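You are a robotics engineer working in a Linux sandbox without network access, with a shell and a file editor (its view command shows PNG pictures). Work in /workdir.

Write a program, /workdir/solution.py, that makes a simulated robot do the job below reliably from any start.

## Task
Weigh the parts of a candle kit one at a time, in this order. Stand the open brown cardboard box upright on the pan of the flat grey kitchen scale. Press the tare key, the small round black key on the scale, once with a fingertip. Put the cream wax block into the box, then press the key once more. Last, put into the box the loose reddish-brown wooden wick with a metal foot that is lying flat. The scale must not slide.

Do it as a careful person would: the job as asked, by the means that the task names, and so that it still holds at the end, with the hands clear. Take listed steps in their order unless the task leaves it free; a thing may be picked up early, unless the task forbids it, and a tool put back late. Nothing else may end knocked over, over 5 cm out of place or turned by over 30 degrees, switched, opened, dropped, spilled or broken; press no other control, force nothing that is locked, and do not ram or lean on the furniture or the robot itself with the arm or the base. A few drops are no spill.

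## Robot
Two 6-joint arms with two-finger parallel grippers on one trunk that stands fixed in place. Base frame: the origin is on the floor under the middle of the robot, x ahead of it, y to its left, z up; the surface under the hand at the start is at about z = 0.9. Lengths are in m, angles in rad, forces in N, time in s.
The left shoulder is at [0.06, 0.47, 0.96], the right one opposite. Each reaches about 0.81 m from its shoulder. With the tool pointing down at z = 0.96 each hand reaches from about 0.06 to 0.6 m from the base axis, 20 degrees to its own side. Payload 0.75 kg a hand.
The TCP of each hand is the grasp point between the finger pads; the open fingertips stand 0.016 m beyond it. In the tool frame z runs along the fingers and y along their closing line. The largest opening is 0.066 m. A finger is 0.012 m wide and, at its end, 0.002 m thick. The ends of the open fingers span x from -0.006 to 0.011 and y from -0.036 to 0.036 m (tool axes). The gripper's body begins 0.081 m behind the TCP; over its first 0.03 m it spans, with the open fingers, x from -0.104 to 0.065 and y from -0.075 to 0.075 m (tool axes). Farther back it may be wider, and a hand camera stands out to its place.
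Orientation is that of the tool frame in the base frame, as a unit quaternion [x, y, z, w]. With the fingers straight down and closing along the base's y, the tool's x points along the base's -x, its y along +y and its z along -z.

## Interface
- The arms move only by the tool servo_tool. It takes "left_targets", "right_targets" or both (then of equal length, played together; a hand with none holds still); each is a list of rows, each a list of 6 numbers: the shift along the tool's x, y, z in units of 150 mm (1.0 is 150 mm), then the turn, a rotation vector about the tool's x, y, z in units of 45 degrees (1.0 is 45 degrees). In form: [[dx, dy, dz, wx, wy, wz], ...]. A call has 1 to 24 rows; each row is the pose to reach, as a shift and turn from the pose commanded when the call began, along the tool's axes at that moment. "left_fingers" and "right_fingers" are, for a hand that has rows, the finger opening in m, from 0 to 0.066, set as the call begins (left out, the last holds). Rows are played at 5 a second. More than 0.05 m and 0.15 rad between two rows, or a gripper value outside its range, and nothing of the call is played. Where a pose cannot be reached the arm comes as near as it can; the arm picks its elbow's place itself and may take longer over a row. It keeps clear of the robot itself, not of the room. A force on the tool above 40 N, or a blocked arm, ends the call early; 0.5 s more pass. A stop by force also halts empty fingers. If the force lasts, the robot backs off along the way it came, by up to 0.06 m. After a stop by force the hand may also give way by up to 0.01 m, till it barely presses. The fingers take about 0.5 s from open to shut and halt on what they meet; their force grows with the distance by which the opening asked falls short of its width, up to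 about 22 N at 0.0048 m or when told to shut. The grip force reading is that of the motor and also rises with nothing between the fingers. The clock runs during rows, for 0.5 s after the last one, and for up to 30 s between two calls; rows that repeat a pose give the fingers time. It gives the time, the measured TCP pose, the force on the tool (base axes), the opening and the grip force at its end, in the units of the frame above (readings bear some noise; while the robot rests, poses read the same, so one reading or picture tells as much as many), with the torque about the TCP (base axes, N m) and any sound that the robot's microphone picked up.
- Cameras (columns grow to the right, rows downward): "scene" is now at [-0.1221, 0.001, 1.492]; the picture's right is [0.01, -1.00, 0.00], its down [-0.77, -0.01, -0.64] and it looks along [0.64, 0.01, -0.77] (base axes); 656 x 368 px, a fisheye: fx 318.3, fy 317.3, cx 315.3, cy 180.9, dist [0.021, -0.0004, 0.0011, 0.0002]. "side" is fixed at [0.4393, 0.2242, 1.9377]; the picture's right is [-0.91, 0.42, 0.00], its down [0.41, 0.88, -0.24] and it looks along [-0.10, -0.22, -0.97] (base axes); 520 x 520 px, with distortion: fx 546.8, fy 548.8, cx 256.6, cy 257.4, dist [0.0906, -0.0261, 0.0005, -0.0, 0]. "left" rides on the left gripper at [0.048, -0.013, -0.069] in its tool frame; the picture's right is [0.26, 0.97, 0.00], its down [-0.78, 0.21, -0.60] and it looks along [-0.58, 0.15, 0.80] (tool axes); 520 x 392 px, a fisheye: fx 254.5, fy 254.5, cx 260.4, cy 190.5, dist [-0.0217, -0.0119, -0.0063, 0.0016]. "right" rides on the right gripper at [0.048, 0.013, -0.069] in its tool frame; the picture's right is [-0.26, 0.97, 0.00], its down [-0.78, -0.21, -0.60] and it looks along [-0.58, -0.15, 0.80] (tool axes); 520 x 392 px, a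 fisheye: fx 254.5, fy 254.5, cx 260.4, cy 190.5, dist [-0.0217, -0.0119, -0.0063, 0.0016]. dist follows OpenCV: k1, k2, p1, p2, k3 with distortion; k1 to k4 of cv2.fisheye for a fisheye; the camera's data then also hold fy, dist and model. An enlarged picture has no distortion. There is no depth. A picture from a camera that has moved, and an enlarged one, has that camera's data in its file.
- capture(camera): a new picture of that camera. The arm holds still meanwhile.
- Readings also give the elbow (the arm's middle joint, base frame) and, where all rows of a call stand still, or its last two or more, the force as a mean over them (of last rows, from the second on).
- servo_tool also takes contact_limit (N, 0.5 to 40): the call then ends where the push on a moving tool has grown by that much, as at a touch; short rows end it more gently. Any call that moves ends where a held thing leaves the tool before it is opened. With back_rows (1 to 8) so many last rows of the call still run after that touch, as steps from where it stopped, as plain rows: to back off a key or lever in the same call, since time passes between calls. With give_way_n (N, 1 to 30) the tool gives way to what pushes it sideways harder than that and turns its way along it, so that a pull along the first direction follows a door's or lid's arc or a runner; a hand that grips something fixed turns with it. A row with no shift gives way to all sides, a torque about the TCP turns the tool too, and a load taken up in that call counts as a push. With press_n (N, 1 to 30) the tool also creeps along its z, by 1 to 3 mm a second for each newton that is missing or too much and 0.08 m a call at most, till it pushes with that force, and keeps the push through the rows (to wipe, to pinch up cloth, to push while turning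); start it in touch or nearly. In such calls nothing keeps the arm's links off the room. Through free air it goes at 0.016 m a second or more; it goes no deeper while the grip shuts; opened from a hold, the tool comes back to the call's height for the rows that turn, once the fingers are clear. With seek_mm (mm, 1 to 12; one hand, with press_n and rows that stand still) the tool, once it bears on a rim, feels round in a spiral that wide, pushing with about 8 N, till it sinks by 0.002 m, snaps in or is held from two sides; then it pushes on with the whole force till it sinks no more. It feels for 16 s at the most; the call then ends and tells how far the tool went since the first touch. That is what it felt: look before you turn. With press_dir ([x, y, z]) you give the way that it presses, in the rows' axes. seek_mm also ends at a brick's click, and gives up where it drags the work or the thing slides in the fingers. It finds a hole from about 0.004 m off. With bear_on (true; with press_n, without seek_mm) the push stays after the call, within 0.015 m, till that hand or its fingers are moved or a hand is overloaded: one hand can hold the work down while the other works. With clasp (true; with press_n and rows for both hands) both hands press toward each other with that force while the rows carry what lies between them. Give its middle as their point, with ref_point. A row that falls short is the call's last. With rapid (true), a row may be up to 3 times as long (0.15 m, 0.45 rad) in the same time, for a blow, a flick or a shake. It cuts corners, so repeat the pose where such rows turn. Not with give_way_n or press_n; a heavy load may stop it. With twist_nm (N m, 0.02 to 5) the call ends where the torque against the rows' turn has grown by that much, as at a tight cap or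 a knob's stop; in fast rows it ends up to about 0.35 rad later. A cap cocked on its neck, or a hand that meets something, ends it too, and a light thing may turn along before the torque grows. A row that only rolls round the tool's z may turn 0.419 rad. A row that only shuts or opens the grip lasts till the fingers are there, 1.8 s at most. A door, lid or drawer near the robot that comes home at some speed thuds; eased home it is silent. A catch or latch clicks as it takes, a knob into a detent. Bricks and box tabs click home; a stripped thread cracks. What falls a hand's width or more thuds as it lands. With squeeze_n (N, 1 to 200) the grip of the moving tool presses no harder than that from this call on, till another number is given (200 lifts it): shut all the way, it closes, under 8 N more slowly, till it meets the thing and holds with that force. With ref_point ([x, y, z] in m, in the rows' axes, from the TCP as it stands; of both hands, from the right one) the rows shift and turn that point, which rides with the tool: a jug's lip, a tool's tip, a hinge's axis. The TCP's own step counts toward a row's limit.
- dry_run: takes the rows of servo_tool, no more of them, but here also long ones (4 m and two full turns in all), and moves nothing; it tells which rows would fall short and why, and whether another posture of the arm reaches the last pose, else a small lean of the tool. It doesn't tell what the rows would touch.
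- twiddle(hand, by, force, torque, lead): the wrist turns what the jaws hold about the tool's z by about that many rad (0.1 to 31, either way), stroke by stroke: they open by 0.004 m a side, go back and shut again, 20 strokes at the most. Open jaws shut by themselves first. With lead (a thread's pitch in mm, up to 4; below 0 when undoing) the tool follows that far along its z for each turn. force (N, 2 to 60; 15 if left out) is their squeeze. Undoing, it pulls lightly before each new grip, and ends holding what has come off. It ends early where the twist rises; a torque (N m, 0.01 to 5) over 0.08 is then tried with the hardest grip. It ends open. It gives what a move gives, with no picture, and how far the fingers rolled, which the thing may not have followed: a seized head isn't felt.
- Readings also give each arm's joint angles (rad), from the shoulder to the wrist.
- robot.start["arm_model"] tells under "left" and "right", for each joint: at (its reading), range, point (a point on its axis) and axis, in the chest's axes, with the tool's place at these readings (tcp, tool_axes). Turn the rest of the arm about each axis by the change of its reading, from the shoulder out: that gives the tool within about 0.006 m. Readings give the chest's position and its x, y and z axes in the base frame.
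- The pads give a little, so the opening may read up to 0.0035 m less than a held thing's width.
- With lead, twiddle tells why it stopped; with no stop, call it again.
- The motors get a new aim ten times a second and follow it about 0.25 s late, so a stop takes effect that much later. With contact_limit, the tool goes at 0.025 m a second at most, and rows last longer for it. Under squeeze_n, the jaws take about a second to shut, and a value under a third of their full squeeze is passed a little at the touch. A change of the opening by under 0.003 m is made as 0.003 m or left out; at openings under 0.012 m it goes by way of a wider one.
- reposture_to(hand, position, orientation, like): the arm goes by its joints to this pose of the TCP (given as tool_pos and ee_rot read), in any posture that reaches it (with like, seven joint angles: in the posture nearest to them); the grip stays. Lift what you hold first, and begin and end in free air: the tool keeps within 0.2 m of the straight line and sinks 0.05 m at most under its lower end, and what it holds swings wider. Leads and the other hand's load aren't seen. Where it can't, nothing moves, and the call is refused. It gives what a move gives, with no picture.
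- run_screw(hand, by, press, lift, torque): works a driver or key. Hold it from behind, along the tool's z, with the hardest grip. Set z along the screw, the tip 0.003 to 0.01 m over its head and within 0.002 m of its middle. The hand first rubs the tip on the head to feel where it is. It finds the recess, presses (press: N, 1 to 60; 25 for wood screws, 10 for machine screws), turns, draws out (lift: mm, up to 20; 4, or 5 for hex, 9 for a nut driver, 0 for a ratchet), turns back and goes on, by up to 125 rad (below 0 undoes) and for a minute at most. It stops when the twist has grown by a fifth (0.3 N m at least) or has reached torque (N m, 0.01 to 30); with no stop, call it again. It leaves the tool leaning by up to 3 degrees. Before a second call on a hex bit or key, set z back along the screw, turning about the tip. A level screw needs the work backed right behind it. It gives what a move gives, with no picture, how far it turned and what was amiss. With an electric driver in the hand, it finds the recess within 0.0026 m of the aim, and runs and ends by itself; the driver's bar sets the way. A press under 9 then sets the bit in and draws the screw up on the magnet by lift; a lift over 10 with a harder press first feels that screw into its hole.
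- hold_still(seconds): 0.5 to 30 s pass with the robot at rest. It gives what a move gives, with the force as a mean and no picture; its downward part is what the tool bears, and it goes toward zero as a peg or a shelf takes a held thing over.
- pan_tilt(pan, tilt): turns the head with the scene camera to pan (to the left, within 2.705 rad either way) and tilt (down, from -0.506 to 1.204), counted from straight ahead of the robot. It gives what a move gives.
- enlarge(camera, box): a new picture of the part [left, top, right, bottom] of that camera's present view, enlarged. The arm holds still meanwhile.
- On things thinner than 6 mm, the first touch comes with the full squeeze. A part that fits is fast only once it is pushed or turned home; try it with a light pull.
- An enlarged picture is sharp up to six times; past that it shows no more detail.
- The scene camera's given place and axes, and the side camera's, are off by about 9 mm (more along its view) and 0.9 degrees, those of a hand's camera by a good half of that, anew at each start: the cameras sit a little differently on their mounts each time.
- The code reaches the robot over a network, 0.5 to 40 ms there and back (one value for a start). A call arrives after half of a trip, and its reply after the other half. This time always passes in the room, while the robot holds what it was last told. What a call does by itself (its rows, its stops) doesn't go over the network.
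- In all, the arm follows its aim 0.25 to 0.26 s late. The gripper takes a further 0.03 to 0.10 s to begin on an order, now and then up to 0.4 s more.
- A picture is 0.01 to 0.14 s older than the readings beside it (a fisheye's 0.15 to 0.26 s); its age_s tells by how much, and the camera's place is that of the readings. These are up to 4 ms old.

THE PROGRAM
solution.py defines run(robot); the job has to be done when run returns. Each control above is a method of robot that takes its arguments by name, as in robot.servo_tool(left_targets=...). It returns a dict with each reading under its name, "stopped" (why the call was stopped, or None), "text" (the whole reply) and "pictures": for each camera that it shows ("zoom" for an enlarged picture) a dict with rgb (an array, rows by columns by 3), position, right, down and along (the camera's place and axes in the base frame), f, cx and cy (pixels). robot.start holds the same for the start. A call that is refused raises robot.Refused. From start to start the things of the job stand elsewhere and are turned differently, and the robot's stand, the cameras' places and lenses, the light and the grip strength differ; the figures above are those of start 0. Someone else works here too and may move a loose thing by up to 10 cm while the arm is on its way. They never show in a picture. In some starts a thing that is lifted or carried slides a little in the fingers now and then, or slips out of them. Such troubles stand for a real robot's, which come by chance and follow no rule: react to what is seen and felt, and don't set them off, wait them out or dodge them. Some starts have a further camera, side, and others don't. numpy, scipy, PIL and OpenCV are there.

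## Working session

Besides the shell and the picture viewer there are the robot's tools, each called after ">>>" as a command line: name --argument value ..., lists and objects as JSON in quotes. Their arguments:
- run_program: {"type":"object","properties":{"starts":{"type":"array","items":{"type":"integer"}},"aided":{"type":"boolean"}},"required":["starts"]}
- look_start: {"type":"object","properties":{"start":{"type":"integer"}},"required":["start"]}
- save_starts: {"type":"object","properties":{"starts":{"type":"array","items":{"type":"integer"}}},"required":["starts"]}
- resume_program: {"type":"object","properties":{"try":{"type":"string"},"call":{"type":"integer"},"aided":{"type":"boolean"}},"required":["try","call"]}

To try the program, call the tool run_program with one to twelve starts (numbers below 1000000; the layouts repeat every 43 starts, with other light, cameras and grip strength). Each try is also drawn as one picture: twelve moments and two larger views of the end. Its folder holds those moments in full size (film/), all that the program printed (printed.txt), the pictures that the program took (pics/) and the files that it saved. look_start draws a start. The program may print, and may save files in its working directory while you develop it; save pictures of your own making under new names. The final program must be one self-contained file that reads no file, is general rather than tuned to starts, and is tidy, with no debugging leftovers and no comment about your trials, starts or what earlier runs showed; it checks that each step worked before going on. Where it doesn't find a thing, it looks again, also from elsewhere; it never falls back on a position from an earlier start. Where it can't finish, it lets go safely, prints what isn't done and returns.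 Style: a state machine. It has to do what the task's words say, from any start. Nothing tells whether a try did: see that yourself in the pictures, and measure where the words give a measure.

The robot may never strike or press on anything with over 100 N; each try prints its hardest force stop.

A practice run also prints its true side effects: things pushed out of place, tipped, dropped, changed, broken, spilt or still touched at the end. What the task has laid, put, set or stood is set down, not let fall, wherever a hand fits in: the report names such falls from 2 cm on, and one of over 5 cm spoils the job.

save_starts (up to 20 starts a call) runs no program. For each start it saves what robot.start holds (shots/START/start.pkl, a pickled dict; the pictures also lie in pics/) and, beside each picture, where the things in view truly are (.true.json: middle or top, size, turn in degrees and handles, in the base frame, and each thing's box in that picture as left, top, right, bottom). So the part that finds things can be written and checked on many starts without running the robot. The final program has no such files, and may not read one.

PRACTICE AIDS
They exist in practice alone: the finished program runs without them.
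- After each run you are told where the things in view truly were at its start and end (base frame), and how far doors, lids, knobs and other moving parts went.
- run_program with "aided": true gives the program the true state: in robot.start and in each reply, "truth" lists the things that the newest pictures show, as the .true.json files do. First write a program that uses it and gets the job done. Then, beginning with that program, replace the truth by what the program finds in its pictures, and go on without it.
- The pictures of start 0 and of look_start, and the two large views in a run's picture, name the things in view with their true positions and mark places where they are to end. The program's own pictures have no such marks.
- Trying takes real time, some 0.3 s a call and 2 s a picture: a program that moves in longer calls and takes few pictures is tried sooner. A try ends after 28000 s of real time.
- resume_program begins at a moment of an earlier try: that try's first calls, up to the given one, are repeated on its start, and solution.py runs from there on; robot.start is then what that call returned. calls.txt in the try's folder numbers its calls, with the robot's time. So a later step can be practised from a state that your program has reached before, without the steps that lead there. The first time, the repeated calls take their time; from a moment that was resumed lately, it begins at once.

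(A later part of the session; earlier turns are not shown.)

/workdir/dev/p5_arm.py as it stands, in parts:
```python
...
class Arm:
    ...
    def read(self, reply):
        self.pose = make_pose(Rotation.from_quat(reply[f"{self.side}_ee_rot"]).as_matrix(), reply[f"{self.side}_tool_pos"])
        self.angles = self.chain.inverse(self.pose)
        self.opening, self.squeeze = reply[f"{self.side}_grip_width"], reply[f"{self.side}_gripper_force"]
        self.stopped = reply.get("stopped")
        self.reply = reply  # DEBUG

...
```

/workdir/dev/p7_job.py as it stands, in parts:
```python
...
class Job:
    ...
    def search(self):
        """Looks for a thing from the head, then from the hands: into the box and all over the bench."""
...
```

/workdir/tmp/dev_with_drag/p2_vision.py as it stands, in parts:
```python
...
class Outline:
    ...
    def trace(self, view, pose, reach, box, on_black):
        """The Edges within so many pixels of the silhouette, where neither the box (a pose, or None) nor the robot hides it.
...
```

>>> run_program --starts '[136,175,166,139,140,141,142,143,144,145,146,147]' --aided true

```text
start 136: the program ran to its end; ended at 343 s after 161 calls; force stops 0; side effects: none; picture: runs/028_start136/film.png
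truly, at the start (base frame, m): open gift box middle [0.364, 0.018, 0.945], turned 35.0 degrees; kitchen scale pan top [0.501, -0.249, 0.918], turned 92.0 degrees; kitchen scale tare button middle [0.603, -0.191, 0.919], slid to -0.0 (shut 0.0, open 0.002); wax block middle [0.572, -0.409, 0.914], turned -145.0 degrees; spare wooden wick middle [0.444, -0.4, 0.904], turned -90.0 degrees; kitchen scale middle [0.519, -0.248, 0.909], turned 92.0 degrees; ink pad middle [0.549, -0.545, 0.907], turned -90.0 degrees
truly, at the end (base frame, m): open gift box middle [0.498, -0.251, 0.963], turned 1.0 degrees; kitchen scale pan top [0.501, -0.249, 0.918], turned 92.0 degrees; kitchen scale tare button middle [0.603, -0.191, 0.919], slid to -0.0 (shut 0.0, open 0.002); wax block middle [0.499, -0.25, 0.936], turned -89.0 degrees; spare wooden wick middle [0.491, -0.258, 0.95], turned -44.0 degrees; kitchen scale middle [0.519, -0.248, 0.909], turned 92.0 degrees; ink pad middle [0.549, -0.545, 0.907], turned -90.0 degrees
truly, parts that move: kitchen scale tare button slides from 0 (shut) to 2 (open) mm: -0 at the start, -0 to 2 on the way, -0 at the end; wax tap turns from 0 (shut) to 90 (open) degrees: 0 at the start, 0 to 0 on the way, 0 at the end; wick drawer slides from 0 (shut) to 360 (open) mm: 0 at the start, 0 to 0 on the way, 0 at the end; melter heat dial turns from 0 (shut) to 180 (open) degrees: 0 at the start, 0 to 0 on the way, 0 at the end; melter switch turns from 0 (shut) to 50 (open) degrees: -0 at the start, -0 to -0 on the way, -0 at the end; ink pad lid turns from 0 (shut) to 180 (open) degrees: 180 at the start, 180 to 180 on the way, 180 at the end; small spray bottle trigger turns from 0 (shut) to 20 (open) degrees: -0 at the start, -0 to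 -0 on the way, -0 at the end; fragrance pump slides from 0 (shut) to 13 (open) mm: -0 at the start, -0 to -0 on the way, -0 at the end
Done: stand the box on the pan
Done: tare the box
Done: put the wax into the box
Done: tare the wax
Done: put the wick into the box

start 175: the program ran to its end; ended at 543 s after 244 calls; force stops 0; side effects: none; picture: runs/028_start175/film.png
truly, at the start (base frame, m): open gift box middle [0.331, 0.146, 0.945], turned 72.0 degrees; kitchen scale pan top [0.636, -0.045, 0.918], turned -99.0 degrees; kitchen scale tare button middle [0.524, -0.082, 0.919], slid to -0.0 (shut 0.0, open 0.002); wax block middle [0.61, -0.229, 0.914], turned 98.0 degrees; spare wooden wick middle [0.444, -0.25, 0.904], turned -90.0 degrees; kitchen scale middle [0.618, -0.042, 0.909], turned -99.0 degrees; wax tap middle [0.67, 0.258, 1.118], turned to 0.0 degrees (shut 0.0, open 90.0); wick drawer middle [0.453, 0.07, 0.775], slid to 0.0 (shut 0.0, open 0.36)
truly, at the end (base frame, m): open gift box middle [0.636, -0.046, 0.963], turned 80.0 degrees; kitchen scale pan top [0.636, -0.045, 0.918], turned -100.0 degrees; kitchen scale tare button middle [0.524, -0.082, 0.919], slid to -0.0 (shut 0.0, open 0.002); wax block middle [0.644, -0.021, 0.936], turned 179.0 degrees; spare wooden wick middle [0.646, -0.051, 0.95], turned 133.0 degrees; kitchen scale middle [0.618, -0.042, 0.909], turned -100.0 degrees; thank-you card middle [0.555, -0.525, 0.9], turned -96.0 degrees; ink pad middle [0.549, -0.395, 0.907], turned -90.0 degrees
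truly, parts that move: kitchen scale tare button slides from 0 (shut) to 2 (open) mm: -0 at the start, -0 to 2 on the way, -0 at the end; wax tap turns from 0 (shut) to 90 (open) degrees: 0 at the start, 0 to 0 on the way, 0 at the end; wick drawer slides from 0 (shut) to 360 (open) mm: 0 at the start, 0 to 0 on the way, 0 at the end; melter heat dial turns from 0 (shut) to 180 (open) degrees: 0 at the start, 0 to 0 on the way, 0 at the end; melter switch turns from 0 (shut) to 50 (open) degrees: -0 at the start, -0 to -0 on the way, -0 at the end; fragrance pump slides from 0 (shut) to 13 (open) mm: -0 at the start, -0 to -0 on the way, -0 at the end; ink pad lid turns from 0 (shut) to 180 (open) degrees: 180 at the start, 180 to 180 on the way, 180 at the end; small spray bottle trigger turns from 0 (shut) to 20 (open) degrees: -0 at the start, -0 to -0 on the way, -0 at the end
Done: stand the box on the pan
Done: tare the box
Setback in CARRY: the box is not seen on the pan, so the wax is put aside
Done: stand the box on the pan
Setback in CHECK_PLACE: the wax is not seen in the box
Done: put the wax into the box
Done: tare the wax
Done: put the wick into the box

start 166: the program ran to its end; ended at 429 s after 194 calls; force stops 0; side effects: none; picture: runs/028_start166/film.png
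truly, at the start (base frame, m): open gift box middle [0.466, 0.237, 0.945], turned -80.0 degrees; kitchen scale pan top [0.514, -0.01, 0.918], turned -95.0 degrees; kitchen scale tare button middle [0.406, -0.057, 0.919], slid to -0.0 (shut 0.0, open 0.002); wax block middle [0.708, -0.234, 0.914], turned -86.0 degrees; spare wooden wick middle [0.544, -0.2, 0.904], turned -90.0 degrees; kitchen scale middle [0.496, -0.009, 0.909], turned -95.0 degrees; thank-you card middle [0.655, -0.475, 0.9], turned -96.0 degrees; ink pad middle [0.649, -0.345, 0.907], turned -90.0 degrees
truly, at the end (base frame, m): open gift box middle [0.516, -0.011, 0.963], turned -96.0 degrees; kitchen scale pan top [0.514, -0.01, 0.918], turned -95.0 degrees; kitchen scale tare button middle [0.406, -0.057, 0.919], slid to -0.0 (shut 0.0, open 0.002); wax block middle [0.526, 0.0, 0.936], turned -101.0 degrees; spare wooden wick middle [0.515, -0.006, 0.957], turned 70.0 degrees; kitchen scale middle [0.496, -0.009, 0.909], turned -95.0 degrees
truly, parts that move: kitchen scale tare button slides from 0 (shut) to 2 (open) mm: -0 at the start, -0 to 2 on the way, -0 at the end; wax tap turns from 0 (shut) to 90 (open) degrees: 0 at the start, 0 to 0 on the way, 0 at the end; wick drawer slides from 0 (shut) to 360 (open) mm: 0 at the start, 0 to 0 on the way, 0 at the end; melter switch turns from 0 (shut) to 50 (open) degrees: -0 at the start, -0 to -0 on the way, -0 at the end; melter heat dial turns from 0 (shut) to 180 (open) degrees: 0 at the start, 0 to 0 on the way, 0 at the end; ink pad lid turns from 0 (shut) to 180 (open) degrees: 180 at the start, 180 to 180 on the way, 180 at the end; small candle wick turns from -85 (shut) to 68 (open) degrees: 0 at the start, 0 to 0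 on the way, 0 at the end; third pin of the small stand slides from -10 (shut) to 15 (open) mm: 0 at the start, 0 to 0 on the way, 0 at the end
Done: stand the box on the pan
Done: tare the box
Done: put the wax into the box
Done: tare the wax
Done: put the wick into the box

start 139: the program ran to its end; ended at 468 s after 208 calls; force stops 0; side effects: none; picture: runs/028_start139/film.png
truly, at the start (base frame, m): open gift box middle [0.485, 0.261, 0.945], turned -157.0 degrees; kitchen scale pan top [0.496, -0.048, 0.918], turned 89.0 degrees; kitchen scale tare button middle [0.6, 0.006, 0.919], slid to -0.0 (shut 0.0, open 0.002); wax block middle [0.666, -0.22, 0.914], turned -107.0 degrees; spare wooden wick middle [0.544, -0.2, 0.904], turned -90.0 degrees; kitchen scale middle [0.514, -0.048, 0.909], turned 89.0 degrees
truly, at the end (base frame, m): open gift box middle [0.495, -0.048, 0.963], turned 90.0 degrees; kitchen scale pan top [0.496, -0.048, 0.918], turned 89.0 degrees; kitchen scale tare button middle [0.6, 0.006, 0.919], slid to -0.0 (shut 0.0, open 0.002); wax block middle [0.507, -0.042, 0.936], turned -177.0 degrees; spare wooden wick middle [0.489, -0.061, 0.952], turned 130.0 degrees; kitchen scale middle [0.514, -0.048, 0.909], turned 89.0 degrees
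truly, parts that move: kitchen scale tare button slides from 0 (shut) to 2 (open) mm: -0 at the start, -0 to 2 on the way, -0 at the end; wax tap turns from 0 (shut) to 90 (open) degrees: 0 at the start, 0 to 0 on the way, 0 at the end; wick drawer slides from 0 (shut) to 360 (open) mm: 0 at the start, 0 to 0 on the way, 0 at the end; melter switch turns from 0 (shut) to 50 (open) degrees: -0 at the start, -0 to -0 on the way, -0 at the end; melter heat dial turns from 0 (shut) to 180 (open) degrees: 0 at the start, 0 to 0 on the way, 0 at the end; ink pad lid turns from 0 (shut) to 180 (open) degrees: 180 at the start, 180 to 180 on the way, 180 at the end; fragrance pump slides from 0 (shut) to 13 (open) mm: -0 at the start, -0 to -0 on the way, -0 at the end; small spray bottle trigger turns from 0 (shut) to 20 (open) degrees: -0 at the start, -0 to -0 on the way, -0 at the end
Setback in GRASP: the left hand's camera does not make out the box
Done: stand the box on the pan
Done: tare the box
Setback in CARRY: the right arm was stopped (stopped in row 7 (right hand): the held thing left the tool; the commanded pose is now the measured one)
Setback in CARRY: the wax is not in the hand
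Done: put the wax into the box
Done: tare the wax
Done: put the wick into the box

start 140: the program ran to its end; ended at 329 s after 151 calls; force stops 0; side effects: none; picture: runs/028_start140/film.png
truly, at the start (base frame, m): open gift box middle [0.541, 0.162, 0.945], turned -82.0 degrees; kitchen scale pan top [0.453, -0.068, 0.918], turned -86.0 degrees; kitchen scale tare button middle [0.353, -0.13, 0.919], slid to -0.0 (shut 0.0, open 0.002); wax block middle [0.624, -0.186, 0.914], turned 106.0 degrees; spare wooden wick middle [0.444, -0.2, 0.904], turned -90.0 degrees; kitchen scale middle [0.435, -0.069, 0.909], turned -86.0 degrees
truly, at the end (base frame, m): open gift box middle [0.454, -0.065, 0.963], turned -86.0 degrees; kitchen scale pan top [0.453, -0.068, 0.918], turned -86.0 degrees; kitchen scale tare button middle [0.353, -0.13, 0.919], slid to -0.0 (shut 0.0, open 0.002); wax block middle [0.454, -0.064, 0.936], turned 8.0 degrees; spare wooden wick middle [0.463, -0.071, 0.95], turned -135.0 degrees; kitchen scale middle [0.435, -0.069, 0.909], turned -86.0 degrees; thank-you card middle [0.555, -0.475, 0.9], turned -96.0 degrees; ink pad middle [0.549, -0.345, 0.907], turned -90.0 degrees
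truly, parts that move: kitchen scale tare button slides from 0 (shut) to 2 (open) mm: -0 at the start, -0 to 2 on the way, -0 at the end; wax tap turns from 0 (shut) to 90 (open) degrees: 0 at the start, 0 to 0 on the way, 0 at the end; melter heat dial turns from 0 (shut) to 180 (open) degrees: 0 at the start, 0 to 0 on the way, 0 at the end; melter switch turns from 0 (shut) to 50 (open) degrees: -0 at the start, -0 to -0 on the way, -0 at the end; wick drawer slides from 0 (shut) to 360 (open) mm: 0 at the start, 0 to 0 on the way, 0 at the end; ink pad lid turns from 0 (shut) to 180 (open) degrees: 180 at the start, 180 to 180 on the way, 180 at the end; mould drawer slides from 0 (shut) to 360 (open) mm: 0 at the start, 0 to 0 on the way, 0 at the end; small spray bottle trigger turns from 0 (shut) to 20 (open) degrees: -0 at the start, -0 to -0 on the way, -0 at the end
Done: stand the box on the pan
Done: tare the box
Done: put the wax into the box
Done: tare the wax
Done: put the wick into the box

start 141: the program ran to its end; ended at 537 s after 224 calls; force stops 0; side effects: none; picture: runs/028_start141/film.png
truly, at the start (base frame, m): open gift box middle [0.489, 0.237, 0.945], turned -21.0 degrees; kitchen scale pan top [0.553, 0.017, 0.918], turned -106.0 degrees; kitchen scale tare button middle [0.438, -0.008, 0.919], slid to -0.0 (shut 0.0, open 0.002); wax block middle [0.709, -0.183, 0.914], turned -145.0 degrees; spare wooden wick middle [0.544, -0.2, 0.904], turned -90.0 degrees; kitchen scale middle [0.536, 0.022, 0.909], turned -106.0 degrees; thank-you card middle [0.655, -0.475, 0.9], turned -96.0 degrees; ink pad middle [0.649, -0.345, 0.907], turned -90.0 degrees
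truly, at the end (base frame, m): open gift box middle [0.556, 0.018, 0.963], turned -16.0 degrees; kitchen scale pan top [0.553, 0.017, 0.918], turned -106.0 degrees; kitchen scale tare button middle [0.438, -0.008, 0.919], slid to -0.0 (shut 0.0, open 0.002); wax block middle [0.576, 0.004, 0.936], turned -14.0 degrees; spare wooden wick middle [0.555, 0.017, 0.95], turned 105.0 degrees; kitchen scale middle [0.536, 0.022, 0.909], turned -106.0 degrees
truly, parts that move: kitchen scale tare button slides from 0 (shut) to 2 (open) mm: -0 at the start, -0 to 2 on the way, -0 at the end; wax tap turns from 0 (shut) to 90 (open) degrees: 0 at the start, 0 to 0 on the way, 0 at the end; melter heat dial turns from 0 (shut) to 180 (open) degrees: 0 at the start, 0 to 0 on the way, 0 at the end; wick drawer slides from 0 (shut) to 360 (open) mm: 0 at the start, 0 to 0 on the way, 0 at the end; melter switch turns from 0 (shut) to 50 (open) degrees: -0 at the start, -0 to -0 on the way, -0 at the end; ink pad lid turns from 0 (shut) to 180 (open) degrees: 180 at the start, 180 to 180 on the way, 180 at the end; fourth pin of the small stand slides from -10 (shut) to 15 (open) mm: 0 at the start, 0 to 0 on the way, 0 at the end; third pin of the small stand slides from -10 (shut) to 15 (open) mm: 0 at the start, 0 to 0 on the way, 0 at the end
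Done: stand the box on the pan
Done: tare the box
Setback in GRASP: the right arm was stopped (stopped in row 9 (right hand): the held thing left the tool; the commanded pose is now the measured one)
Setback in CARRY: the wax is not in the hand
Done: put the wax into the box
Done: tare the wax
Done: put the wick into the box

start 142: the program ran to its end; ended at 353 s after 168 calls; force stops 0; side effects: none; picture: runs/028_start142/film.png
truly, at the start (base frame, m): open gift box middle [0.471, 0.246, 0.945], turned -92.0 degrees; kitchen scale pan top [0.461, -0.028, 0.918], turned -6.0 degrees; kitchen scale tare button middle [0.505, -0.137, 0.919], slid to -0.0 (shut 0.0, open 0.002); wax block middle [0.611, -0.173, 0.914], turned 142.0 degrees; spare wooden wick middle [0.444, -0.2, 0.904], turned -90.0 degrees; kitchen scale middle [0.459, -0.046, 0.909], turned -6.0 degrees; wick drawer middle [0.453, 0.12, 0.775], slid to 0.0 (shut 0.0, open 0.36)
truly, at the end (base frame, m): open gift box middle [0.46, -0.027, 0.963], turned -96.0 degrees; kitchen scale pan top [0.461, -0.028, 0.918], turned -6.0 degrees; kitchen scale tare button middle [0.506, -0.137, 0.919], slid to -0.0 (shut 0.0, open 0.002); wax block middle [0.464, -0.023, 0.936], turned -100.0 degrees; spare wooden wick middle [0.453, -0.039, 0.95], turned 125.0 degrees; kitchen scale middle [0.459, -0.046, 0.909], turned -6.0 degrees; thank-you card middle [0.555, -0.475, 0.9], turned -96.0 degrees; ink pad middle [0.549, -0.345, 0.907], turned -90.0 degrees
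truly, parts that move: kitchen scale tare button slides from 0 (shut) to 2 (open) mm: -0 at the start, -0 to 2 on the way, -0 at the end; wick drawer slides from 0 (shut) to 360 (open) mm: 0 at the start, 0 to 0 on the way, 0 at the end; wax tap turns from 0 (shut) to 90 (open) degrees: 0 at the start, 0 to 0 on the way, 0 at the end; melter heat dial turns from 0 (shut) to 180 (open) degrees: 0 at the start, 0 to 0 on the way, 0 at the end; melter switch turns from 0 (shut) to 50 (open) degrees: -0 at the start, -0 to -0 on the way, -0 at the end; ink pad lid turns from 0 (shut) to 180 (open) degrees: 180 at the start, 180 to 180 on the way, 180 at the end; small spray bottle trigger turns from 0 (shut) to 20 (open) degrees: -0 at the start, -0 to -0 on the way, -0 at the end; mould drawer slides from 0 (shut) to 360 (open) mm: 0 at the start, 0 to 0 on the way, 0 at the end
Done: stand the box on the pan
Done: tare the box
Done: put the wax into the box
Done: tare the wax
Done: put the wick into the box

start 143: the program ran to its end; ended at 417 s after 186 calls; force stops 0; side effects: none; picture: runs/028_start143/film.png
truly, at the start (base frame, m): open gift box middle [0.412, 0.22, 0.945], turned 47.0 degrees; kitchen scale pan top [0.558, -0.08, 0.918], turned -90.0 degrees; kitchen scale tare button middle [0.454, -0.135, 0.919], slid to -0.0 (shut 0.0, open 0.002); wax block middle [0.671, -0.262, 0.914], turned 140.0 degrees; spare wooden wick middle [0.494, -0.25, 0.904], turned -90.0 degrees; kitchen scale middle [0.54, -0.08, 0.909], turned -90.0 degrees
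truly, at the end (base frame, m): open gift box middle [0.56, -0.08, 0.963], turned -90.0 degrees; kitchen scale pan top [0.558, -0.08, 0.918], turned -90.0 degrees; kitchen scale tare button middle [0.454, -0.135, 0.919], slid to -0.0 (shut 0.0, open 0.002); wax block middle [0.567, -0.075, 0.936], turned 180.0 degrees; spare wooden wick middle [0.56, -0.085, 0.96], turned -170.0 degrees; kitchen scale middle [0.54, -0.08, 0.909], turned -90.0 degrees
truly, parts that move: kitchen scale tare button slides from 0 (shut) to 2 (open) mm: -0 at the start, -0 to 2 on the way, -0 at the end; wax tap turns from 0 (shut) to 90 (open) degrees: 0 at the start, 0 to 0 on the way, 0 at the end; wick drawer slides from 0 (shut) to 360 (open) mm: 0 at the start, 0 to 0 on the way, 0 at the end; melter heat dial turns from 0 (shut) to 180 (open) degrees: 0 at the start, 0 to 0 on the way, 0 at the end; melter switch turns from 0 (shut) to 50 (open) degrees: -0 at the start, -0 to -0 on the way, -0 at the end; ink pad lid turns from 0 (shut) to 180 (open) degrees: 180 at the start, 180 to 180 on the way, 180 at the end; small spray bottle trigger turns from 0 (shut) to 20 (open) degrees: -0 at the start, -0 to -0 on the way, -0 at the end; fragrance pump slides from 0 (shut) to 13 (open) mm: -0 at the start, -0 to -0 on the way, -0 at the end
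Done: stand the box on the pan
Done: tare the box
Done: put the wax into the box
Done: tare the wax
Done: put the wick into the box

start 144: the program ran to its end; ended at 320 s after 163 calls; force stops 0; side effects: none; picture: runs/028_start144/film.png
truly, at the start (base frame, m): open gift box middle [0.438, 0.278, 0.945], turned 123.0 degrees; kitchen scale pan top [0.348, 0.051, 0.918], turned 70.0 degrees; kitchen scale tare button middle [0.465, 0.068, 0.919], slid to -0.0 (shut 0.0, open 0.002); wax block middle [0.46, -0.187, 0.914], turned 166.0 degrees; spare wooden wick middle [0.444, -0.1, 0.904], turned -90.0 degrees; kitchen scale middle [0.365, 0.045, 0.909], turned 70.0 degrees; thank-you card middle [0.555, -0.375, 0.9], turned -96.0 degrees; small flat lid mould middle [0.623, -0.53, 0.905], turned -90.0 degrees; ink pad middle [0.549, -0.245, 0.907], turned -90.0 degrees; mould drawer middle [0.453, -0.36, 0.775], slid to 0.0 (shut 0.0, open 0.36); wick drawer middle [0.453, 0.22, 0.775], slid to 0.0 (shut 0.0, open 0.36); wax tap middle [0.67, 0.408, 1.118], turned to 0.0 degrees (shut 0.0, open 90.0); flat pot lid middle [0.618, -0.645, 0.903], turned -90.0 degrees; small candle middle [0.688, -0.453, 0.933], turned 10.0 degrees
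truly, at the end (base frame, m): open gift box middle [0.342, 0.051, 0.963], turned 161.0 degrees; kitchen scale pan top [0.348, 0.051, 0.918], turned 70.0 degrees; kitchen scale tare button middle [0.465, 0.068, 0.919], slid to -0.0 (shut 0.0, open 0.002); wax block middle [0.342, 0.05, 0.936], turned -109.0 degrees; spare wooden wick middle [0.334, 0.05, 0.95], turned 113.0 degrees; kitchen scale middle [0.365, 0.045, 0.909], turned 70.0 degrees; wax tap middle [0.67, 0.408, 1.118], turned to 0.0 degrees (shut 0.0, open 90.0); thank-you card middle [0.555, -0.375, 0.9], turned -96.0 degrees
truly, parts that move: kitchen scale tare button slides from 0 (shut) to 2 (open) mm: -0 at the start, -0 to 2 on the way, -0 at the end; mould drawer slides from 0 (shut) to 360 (open) mm: 0 at the start, 0 to 0 on the way, 0 at the end; wick drawer slides from 0 (shut) to 360 (open) mm: 0 at the start, 0 to 0 on the way, 0 at the end; wax tap turns from 0 (shut) to 90 (open) degrees: 0 at the start, 0 to 0 on the way, 0 at the end; melter heat dial turns from 0 (shut) to 180 (open) degrees: 0 at the start, 0 to 0 on the way, 0 at the end; melter switch turns from 0 (shut) to 50 (open) degrees: -0 at the start, -0 to -0 on the way, -0 at the end; ink pad lid turns from 0 (shut) to 180 (open) degrees: 180 at the start, 180 to 180 on the way, 180 at the end; small spray bottle trigger turns from 0 (shut) to 20 (open) degrees: -0 at the start, -0 to -0 on the way, -0 at the end
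Done: stand the box on the pan
Done: tare the box
Done: put the wax into the box
Done: tare the wax
Done: put the wick into the box

start 145: the program ran to its end; ended at 352 s after 172 calls; force stops 0; side effects: none; picture: runs/028_start145/film.png
truly, at the start (base frame, m): open gift box middle [0.408, 0.285, 0.945], turned -166.0 degrees; kitchen scale pan top [0.442, 0.055, 0.918], turned -176.0 degrees; kitchen scale tare button middle [0.38, 0.155, 0.919], slid to -0.0 (shut 0.0, open 0.002); wax block middle [0.585, -0.183, 0.914], turned -38.0 degrees; spare wooden wick middle [0.444, -0.2, 0.904], turned -90.0 degrees; kitchen scale middle [0.441, 0.073, 0.909], turned -176.0 degrees; thank-you card middle [0.555, -0.475, 0.9], turned -96.0 degrees; ink pad middle [0.549, -0.345, 0.907], turned -90.0 degrees; wax tap middle [0.67, 0.308, 1.118], turned to 0.0 degrees (shut 0.0, open 90.0); mould drawer middle [0.453, -0.46, 0.775], slid to 0.0 (shut 0.0, open 0.36); ink pad lid middle [0.622, -0.345, 0.903], turned to 180.0 degrees (shut 0.0, open 180.0); small flat lid mould middle [0.623, -0.63, 0.905], turned -90.0 degrees
truly, at the end (base frame, m): open gift box middle [0.446, 0.052, 0.963], turned -176.0 degrees; kitchen scale pan top [0.442, 0.055, 0.918], turned -176.0 degrees; kitchen scale tare button middle [0.38, 0.155, 0.919], slid to -0.0 (shut 0.0, open 0.002); wax block middle [0.457, 0.064, 0.936], turned 86.0 degrees; spare wooden wick middle [0.444, 0.055, 0.957], turned 91.0 degrees; kitchen scale middle [0.441, 0.073, 0.909], turned -176.0 degrees; thank-you card middle [0.555, -0.475, 0.9], turned -96.0 degrees; ink pad middle [0.549, -0.345, 0.907], turned -90.0 degrees
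truly, parts that move: kitchen scale tare button slides from 0 (shut) to 2 (open) mm: -0 at the start, -0 to 2 on the way, -0 at the end; wax tap turns from 0 (shut) to 90 (open) degrees: 0 at the start, 0 to 0 on the way, 0 at the end; mould drawer slides from 0 (shut) to 360 (open) mm: 0 at the start, 0 to 0 on the way, 0 at the end; ink pad lid turns from 0 (shut) to 180 (open) degrees: 180 at the start, 180 to 180 on the way, 180 at the end; melter switch turns from 0 (shut) to 50 (open) degrees: -0 at the start, -0 to -0 on the way, -0 at the end; melter heat dial turns from 0 (shut) to 180 (open) degrees: 0 at the start, 0 to 0 on the way, 0 at the end; wick drawer slides from 0 (shut) to 360 (open) mm: 0 at the start, 0 to 0 on the way, 0 at the end; small spray bottle trigger turns from 0 (shut) to 20 (open) degrees: -0 at the start, -0 to -0 on the way, -0 at the end
Done: stand the box on the pan
Done: tare the box
Done: put the wax into the box
Done: tare the wax
Done: put the wick into the box

start 146: the program ran to its end; ended at 642 s after 252 calls; force stops 0; side effects: none; picture: runs/028_start146/film.png
truly, at the start (base frame, m): open gift box middle [0.373, 0.23, 0.945], turned 11.0 degrees; kitchen scale pan top [0.604, 0.019, 0.918], turned 161.0 degrees; kitchen scale tare button middle [0.587, 0.135, 0.919], slid to -0.0 (shut 0.0, open 0.002); wax block middle [0.578, -0.221, 0.914], turned 176.0 degrees; spare wooden wick middle [0.444, -0.2, 0.904], turned -90.0 degrees; kitchen scale middle [0.61, 0.036, 0.909], turned 161.0 degrees; thank-you card middle [0.555, -0.475, 0.9], turned -96.0 degrees; ink pad middle [0.549, -0.345, 0.907], turned -90.0 degrees; wax tap middle [0.67, 0.308, 1.118], turned to 0.0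 degrees (shut 0.0, open 90.0); mould drawer middle [0.453, -0.46, 0.775], slid to 0.0 (shut 0.0, open 0.36); ink pad lid middle [0.622, -0.345, 0.903], turned to 180.0 degrees (shut 0.0, open 180.0); small flat lid mould middle [0.623, -0.63, 0.905], turned -90.0 degrees; wick drawer middle [0.453, 0.12, 0.775], slid to 0.0 (shut 0.0, open 0.36)
truly, at the end (base frame, m): open gift box middle [0.608, 0.015, 0.963], turned -19.0 degrees; kitchen scale pan top [0.604, 0.019, 0.918], turned 161.0 degrees; kitchen scale tare button middle [0.587, 0.135, 0.919], slid to -0.0 (shut 0.0, open 0.002); wax block middle [0.629, 0.003, 0.936], turned -19.0 degrees; spare wooden wick middle [0.603, 0.027, 0.954], turned 116.0 degrees; kitchen scale middle [0.61, 0.036, 0.909], turned 161.0 degrees; thank-you card middle [0.555, -0.475, 0.9], turned -96.0 degrees
truly, parts that move: kitchen scale tare button slides from 0 (shut) to 2 (open) mm: -0 at the start, -0 to 2 on the way, -0 at the end; wax tap turns from 0 (shut) to 90 (open) degrees: 0 at the start, 0 to 0 on the way, 0 at the end; mould drawer slides from 0 (shut) to 360 (open) mm: 0 at the start, 0 to 0 on the way, 0 at the end; ink pad lid turns from 0 (shut) to 180 (open) degrees: 180 at the start, 180 to 180 on the way, 180 at the end; wick drawer slides from 0 (shut) to 360 (open) mm: 0 at the start, 0 to 0 on the way, 0 at the end; melter heat dial turns from 0 (shut) to 180 (open) degrees: 0 at the start, 0 to 0 on the way, 0 at the end; melter switch turns from 0 (shut) to 50 (open) degrees: -0 at the start, -0 to -0 on the way, -0 at the end; fragrance pump slides from 0 (shut) to 13 (open) mm: -0 at the start, -0 to -0 on the way, -0 at the end
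Done: stand the box on the pan
Done: tare the box
Setback in GRASP: the right arm was stopped (stopped in row 9 (right hand): the held thing left the tool; the commanded pose is now the measured one)
Setback in CARRY: the wax is not in the hand
Setback in CARRY: the right arm was stopped (stopped in row 8 (right hand): the held thing left the tool; the commanded pose is now the measured one)
Setback in CARRY: the wax is not in the hand
Done: put the wax into the box
Done: tare the wax
Done: put the wick into the box

start 147: the program ran to its end; ended at 308 s after 151 calls; force stops 0; side effects: none; picture: runs/028_start147/film.png
truly, at the start (base frame, m): open gift box middle [0.41, 0.28, 0.945], turned -30.0 degrees; kitchen scale pan top [0.469, -0.028, 0.918], turned -84.0 degrees; kitchen scale tare button middle [0.371, -0.093, 0.919], slid to -0.0 (shut 0.0, open 0.002); wax block middle [0.602, -0.204, 0.914], turned -161.0 degrees; spare wooden wick middle [0.444, -0.2, 0.904], turned -90.0 degrees; kitchen scale middle [0.451, -0.03, 0.909], turned -84.0 degrees; wick drawer middle [0.453, 0.12, 0.775], slid to 0.0 (shut 0.0, open 0.36)
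truly, at the end (base frame, m): open gift box middle [0.47, -0.026, 0.963], turned -84.0 degrees; kitchen scale pan top [0.469, -0.028, 0.918], turned -84.0 degrees; kitchen scale tare button middle [0.371, -0.093, 0.919], slid to -0.0 (shut 0.0, open 0.002); wax block middle [0.475, -0.023, 0.936], turned -175.0 degrees; spare wooden wick middle [0.47, -0.029, 0.95], turned 140.0 degrees; kitchen scale middle [0.451, -0.03, 0.909], turned -84.0 degrees; thank-you card middle [0.555, -0.475, 0.9], turned -96.0 degrees; ink pad middle [0.549, -0.345, 0.907], turned -90.0 degrees
truly, parts that move: kitchen scale tare button slides from 0 (shut) to 2 (open) mm: -0 at the start, -0 to 2 on the way, -0 at the end; wick drawer slides from 0 (shut) to 360 (open) mm: 0 at the start, 0 to 0 on the way, 0 at the end; wax tap turns from 0 (shut) to 90 (open) degrees: 0 at the start, 0 to 0 on the way, 0 at the end; melter heat dial turns from 0 (shut) to 180 (open) degrees: 0 at the start, 0 to 0 on the way, 0 at the end; melter switch turns from 0 (shut) to 50 (open) degrees: -0 at the start, -0 to -0 on the way, -0 at the end; ink pad lid turns from 0 (shut) to 180 (open) degrees: 180 at the start, 180 to 180 on the way, 180 at the end; mould drawer slides from 0 (shut) to 360 (open) mm: 0 at the start, 0 to 0 on the way, 0 at the end; small spray bottle trigger turns from 0 (shut) to 20 (open) degrees: -0 at the start, -0 to -0 on the way, -0 at the end
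Done: stand the box on the pan
Done: tare the box
Done: put the wax into the box
Done: tare the wax
Done: put the wick into the box
```

```bash
cd /workdir; python3 tmp/sm.py runs/028_start{175,139,141,146} | cut -c1-1500
```

```text
028_start175 AP.box:r2.2/48/49 CA.box:r0.7/49 AI.key:r0.2/17 dr=F click dr=T AP.wax:r23.2/12/53 f30 MOVED@L109 APPROACH wax box [-30.  1.  0.] tilt 0 [L137 CARRY wax: the box is not seen on the pan, so the wax is put as] CA.wax:r4.1/11 AP.box:r3.3/51/52 CA.box:r1.1/52 AP.wax:r22.6/6/55 f30 CA.wax:r18.0/55 f29 MOVED@L300 CHECK_PLACE wax box [ 0. -1. 0.] tilt 0 [L306 CHECK_PLACE wax: the wax is not seen in the box ] SE.wax:r1.5/44 AI.key:r0.3/19 dr=F click dr=T AP.wick:r6.3/21/59 f16 CA.wick:r4.1/58 f16 ds=F
   miss xy90 1 z90 4 zmax 7 pan ['9.3 6.7'] nofit {'box': 7, 'scale': 2, 'wick': 1}
028_start139 AP.box:l1.0/37/37 MOVED@L31 GRASP box box [-51. 27.  0.] tilt 0 AP.box:l0.9/36/37 [L48 GRASP box: the left hand's camera does not make out the box ] AP.box:l1.2/37/37 CA.box:l0.2/46 AI.key:l2.3/54 dl=F click dl=T AP.wax:r11.0/50/30 f13 CA.wax:r2.0/32 f11 [L166 106 stopped in row 7 (right hand): the held thing left the tool; the commanded pose is now the measured one []] [L167 CARRY wax: the right arm was stopped (stopped in row 7 (right h] unseen@L172 [L173 CARRY wax: the wax is not in the hand ] AP.wax:r8.6/14/28 f16 CA.wax:r2.2/30 f10 ds=N AI.key:l2.2/54 dl=F click dl=T AP.wick:r1.4/4/40 f11 CA.wick:r1.0/39 f10 ds=N
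   miss xy90 1 z90 3 zmax 4 pan ['10.   5.5'] nofit {'box': 3, 'wax': 1, 'wick': 1}
028_start141 AP.box:l0.9/37/37 CA.box:l0.3/36 AI.key:r0.2/16 dr=F click dr=N ds=T AP.wax:r7.2/45/45 RELAY [L122 82 stopped in row 9 (right hand): the held thing left the tool; the commanded pose is now the measured one []] [L123 GRASP wax: the right arm was stopped (stopped in row 9 (right h] unseen@L130 [L131 CARRY wax: the wax is not in the hand ] AP.wax:r10.6/38/38 RELAY CA.wax:r5.6/37 AP.wax:l5.1/13/41 f16 CA.wax:l4.1/40 f16 MOVED@L255 CHECK_PLACE wax box [1. 0. 0.] tilt 0 ds=F AI.key:r0.2/16 dr=F click dr=T AP.wick:r4.6/8/53 f16 CA.wick:r4.2/53 f16 ds=F
   miss xy90 2 z90 4 zmax 10 pan ['8.9 3.6'] nofit {'wax': 2, 'wick': 1}
028_start146 AP.box:l3.2/51/53 CA.box:l0.5/52 AI.key:l0.4/25 dl=F click dl=T AP.wax:r5.0/47/47 RELAY [L123 78 stopped in row 9 (right hand): the held thing left the tool; the commanded pose is now the measured one []] [L124 GRASP wax: the right arm was stopped (stopped in row 9 (right h] unseen@L130 [L131 CARRY wax: the wax is not in the hand ] AP.wax:r4.9/38/38 RELAY MOVED@L149 GRASP wax wax [ 54. -25.  0.] tilt 0 AP.wax:r5.9/22/22 RELAY CA.wax:r2.1/20 [L184 112 stopped in row 8 (right hand): the held thing left the tool; the commanded pose is now the measured one []] [L185 CARRY wax: the right arm was stopped (stopped in row 8 (right h] unseen@L191 [L192 CARRY wax: the wax is not in the hand ] AP.wax:r6.9/12/12 RELAY CA.wax:r2.1/12 AP.wax:l10.0/3/51 f21 CA.wax:l7.6/52 f21 MOVED@L312 CHECK_PLACE wax box [ 4. -2. 0.] tilt 0 ds=F AI.key:l0.4/24 dl=F click dl=T AP.wick:r7.9/22/62 f18 CA.wick:r7.4/63 f17 ds=F
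   miss xy90 2 z90 6 zmax 13 pan ['4.2 4.1'] nofit {'box': 3, 'wax': 4, 'wick': 2}
```

```bash
cd /workdir && cat > tmp/slips.py <<'E'
# wax grips and whether a real slip followed
import glob,re,sys
rows=[]
for run in sorted(glob.glob('runs/0*_start*')):
    if int(run[5:8])<16 or int(run[5:8]) in (21,22,23,24): continue
    try: L=open(run+'/trace.txt').read().split('\n')
    except: continue
    state='';ref=None;cur=None
    for l in L:
        if l.startswith('=='): state=l[3:]
        if l.startswith('  refined') and 'take' in l: ref=l
        if l.startswith('  width') and state.endswith('wax'):
            p=[float(x) for x in re.search(r'((?: -?\d+\.\d*)+)$',ref)[1].split()][:7]
            cur=[run[5:],*p[1:6],float(l.split()[1]),float(l.split()[2]),'']; rows.append(cur)
        if l.startswith('  SLIP') and cur: cur=None
        if 'left the tool' in l and l.startswith('  !!') and cur and state.endswith('wax'): cur[-1]=state.split()[0]+' '+re.search(r'row \d+',l)[0]
for r in rows:
    if r[-1] or '-a' in sys.argv: print(r)
import numpy as np
A=np.array([r[1:8] for r in rows]); s=np.array([bool(r[-1]) for r in rows])
print(len(rows), s.sum()); np.set_printoptions(precision=3,suppress=True)
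print('along depth tilt bank skew width force'); print('ok  ',np.percentile(np.abs(A[~s]),[10,50,90],axis=0)); print('slip',np.percentile(np.abs(A[s]),[10,50,90],axis=0))
E
python3 tmp/slips.py
```

```text
['017_start123', 0.008, 0.018, 0.847, 0.201, -0.35, 0.0533, 30.1, 'CARRY row 12']
['017_start128', -0.004, 0.016, 0.235, 0.005, -0.006, 0.0493, 30.6, 'CARRY row 6']
['027_start137', -0.02, 0.011, -0.016, 0.006, 0.079, 0.0499, 31.9, 'GRASP row 11']
['028_start139', -0.005, 0.013, -0.822, -0.037, -0.043, 0.0494, 28.6, 'CARRY row 7']
['028_start141', 0.007, 0.017, -0.777, -0.026, 0.032, 0.0493, 32.1, 'GRASP row 9']
['028_start146', 0.01, 0.018, 0.813, 0.128, -0.071, 0.0511, 27.2, 'GRASP row 9']
['028_start146', -0.005, 0.017, 0.359, 0.01, 0.015, 0.0493, 27.1, 'CARRY row 8']
101 7
along depth tilt bank skew width force
ok   [[ 0.     0.011  0.05   0.003  0.002  0.049 22.9  ]
 [ 0.005  0.015  0.321  0.025  0.013  0.049 30.95 ]
 [ 0.022  0.018  0.746  0.163  0.088  0.051 33.2  ]]
slip [[ 0.005  0.012  0.147  0.006  0.011  0.049 27.16 ]
 [ 0.007  0.017  0.777  0.026  0.043  0.049 30.1  ]
 [ 0.014  0.018  0.832  0.157  0.187  0.052 31.98 ]]
```

```bash
cd /workdir && sed -n 100,140p runs/028_start175/trace.txt | cut -c1-200; echo ...; sed -n 268,325p runs/028_start175/trace.txt | cut -c1-200
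```

```text
  glide 22 miss [ 0.7 -0.4  0.1] [-12.4, -9.9, -6.9]
    #66 right: scale 0.45 e[-11,5,0] |
  display right True
  glide 60 miss [-0.1  0.2  0.2] [0.7, 1.4, -1.5]
== NEXT_STEP wax
  box on pan [10.2  5.9] 0.7802358156784144
== APPROACH wax
  direct right cost 23.2 take tilt 12 put tilt 53 fall 30 0.546 0.024 0.013 0.135 0.166 -0.028 0.322 -0.008 0.025 0.004 0.011 -1. 0.242 -0.267 onward 22.2
  plan right cost 23.2 take tilt 12 put tilt 53 fall 30 0.546 0.024 0.013 0.135 0.166 -0.028 0.322 -0.008 0.025 0.004 0.011 -1. 0.242 -0.267
  MOVED 70 open gift box [-30.   1.   0.] tilt 0
    #70 scene: wax 1.00 e[-10,5,0] |
    #71 right: fingers 0.94 |
    #71 right: wax 1.00 | wick 1.00 | shift 2
== GRASP wax
  refined right cost 23.2 take tilt 11 put tilt 54 fall 30 0.703 0.024 0.013 0.104 0.16 -0.01 0.346 -0.006 0.025 0.004 0.055 -0.998 0.213 -0.306
    #73 scene: wax 1.00 e[-10,5,0] |
    #74 right: fingers 0.92 |
    #74 right: wax 1.00 | wick 1.00 | shift 1
  refined right cost 23.2 take tilt 11 put tilt 53 fall 29 0.719 0.024 0.013 0.103 0.162 -0.005 0.34 -0.006 0.025 0.003 0.055 -0.997 0.212 -0.3
  glide 2 miss [ 0.7  0.6 -2.9] [21.0, 5.4, 5.9]
  glide 21 miss [-0.1  0.6 -1.9] [5.6, 1.8, 1.8]
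  glide 17 miss [-0.  -0.4  0.7] [-3.6, -1.6, -2.0]
  glide 12 miss [ 0.2  0.5 -1.1] [20.0, 6.8, 5.0]
  width 0.0512 25.7
  glide 54 miss [-0.7  0.1 -1.9] [-10.3, -3.0, -6.2]
== CARRY wax
  MOVED 81 wax block [ -9. -19.  49.] tilt 0
    #82 right: wick 1.00 | shift 0
    #82 right: wax 0.59 e[-7,5,2] tilt 0/0 |
    #82 scene: wax 0.76 e[-8,5,-1] tilt 0/0 |
  held True 0.0512
    #83 scene: box 0.00[[(33,160,160)],16,0.08] |
    #85 scene: box 1.00 e[-11,6,0] |
    guess 0.021 0 0 1.0
find box scene 1.0 True 2
  goal True
  box on pan [  6.6 -24.5] 0.4953764929709926
SETBACK the box is not seen on the pan, so the wax is put aside 
== RECOVER wax
== CARRY wax
    #87 right: wick 1.00 | shift 0
...
  box on pan [10.1  6.6] 0.5557337182357479
  plan right cost 18.0 put tilt 55 fall 29 -0.005 0.022 0.001 0.172 -0.997 0.179 -0.277
  MOVED 159 wax block [273. 137. 104.] tilt 57
    #160 right:  shift 0
    #160 scene: wax 0.46 e[-11,5,-1] tilt 57/57 |
  held True 0.0506
  MOVED 161 wax block [1. 0. 1.] tilt 57
    #161 scene: box 0.88 e[-9,5,0] |
  goal True
  box on pan [10.1  6.7] 0.6424357768624739
== SET_DOWN wax
  refined right cost 17.9 put tilt 55 fall 29 -0.006 0.022 0. 0.193 -1. 0.184 -0.279
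  glide 16 miss [ 0.8  2.  -4.3] [21.1, 19.1, 8.1]
  glide 22 miss [-0.1 -1.6  0.4] [-12.1, -11.9, -9.6]
  MOVED 164 wax block [ 20.  14. -27.] tilt 58
  MOVED 165 wax block [0. 0. 1.] tilt 58
    #165 right:  shift 0
    #165 scene: wax 0.44 e[-11,5,-2] tilt 58/58 |
  held True 0.0506
  MOVED 166 wax block [0. 0. 1.] tilt 58
    #166 scene: box 0.76 e[-9,5,0] |
  goal True
  box on pan [10.1  6.7] 0.6975459934672745
  refined right cost 18.1 put tilt 54 fall 29 -0.006 0.023 0.001 0.182 -1. 0.198 -0.28
  glide 27 miss [0.2 0.5 2. ] [17.9, 14.9, 6.2]
  glide 26 miss [-0.1 -0.2  1.4] [7.9, 6.6, 0.3]
  glide 19 miss [-0.3 -0.1  0.9] [-9.0, -6.7, -5.6]
  glide 11 miss [ 0.6  0.9 -2.8] [6.3, 4.9, -1.7]
  glide 3 miss [-0.1 -0.9 -0.7] [5.3, 3.9, -1.2]
  MOVED 172 wax block [ 17.  20. -79.] tilt 58
  glide 105 miss [-0.5  0.1  4.6] [13.1, 11.0, 6.1]
== CHECK_PLACE wax
  MOVED 175 open gift box [ 0. -1.  0.] tilt 0
  MOVED 175 wax block [  9.   2. -27.] tilt 0
    #176 scene: box 0.96 e[-10,5,0] | wax 0.25 e[-11,6,0] |
    #176 right: box 1.00 | shift 1
  in_box wax scene 303
  in_box wax right 40
SETBACK the wax is not seen in the box 
== RECOVER wax
== NEXT_STEP wax
== SEARCH wax
find wax scene 0.6 False 0
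find wax scene 0.6 False 0
  plan right cost 1.5 look tilt 44 -0.003 0.33 1.673 0.263
    #183 right: box 1.00 | scale 1.00 | wick 1.00 | shift 4
  in_box wax right 3494
    #183 right: wax 0.94[[(45,48,48)],17,0.44] e[-7,10,-2] |
    guess 0.026 0 0 0.94
find wax right 0.94 True 15
== NEXT_STEP key
  box on pan [9.5 6.5] 0.8004591604810658
== AIM_AT_KEY key
  plan right cost 0.3 press tilt 19 -0.006 0.326 -0.283 -0.019 0.393
    #186 scene: box 0.68 e[-10,5,0] |
    #187 right: fingers 0.78 |
    #187 right: box 1.00 | scale 1.00 | wax 1.00 | wick 1.00 | shift 2
  refined right cost 0.3 press tilt 19 -0.008 0.331 -0.267 -0.018 0.392
```

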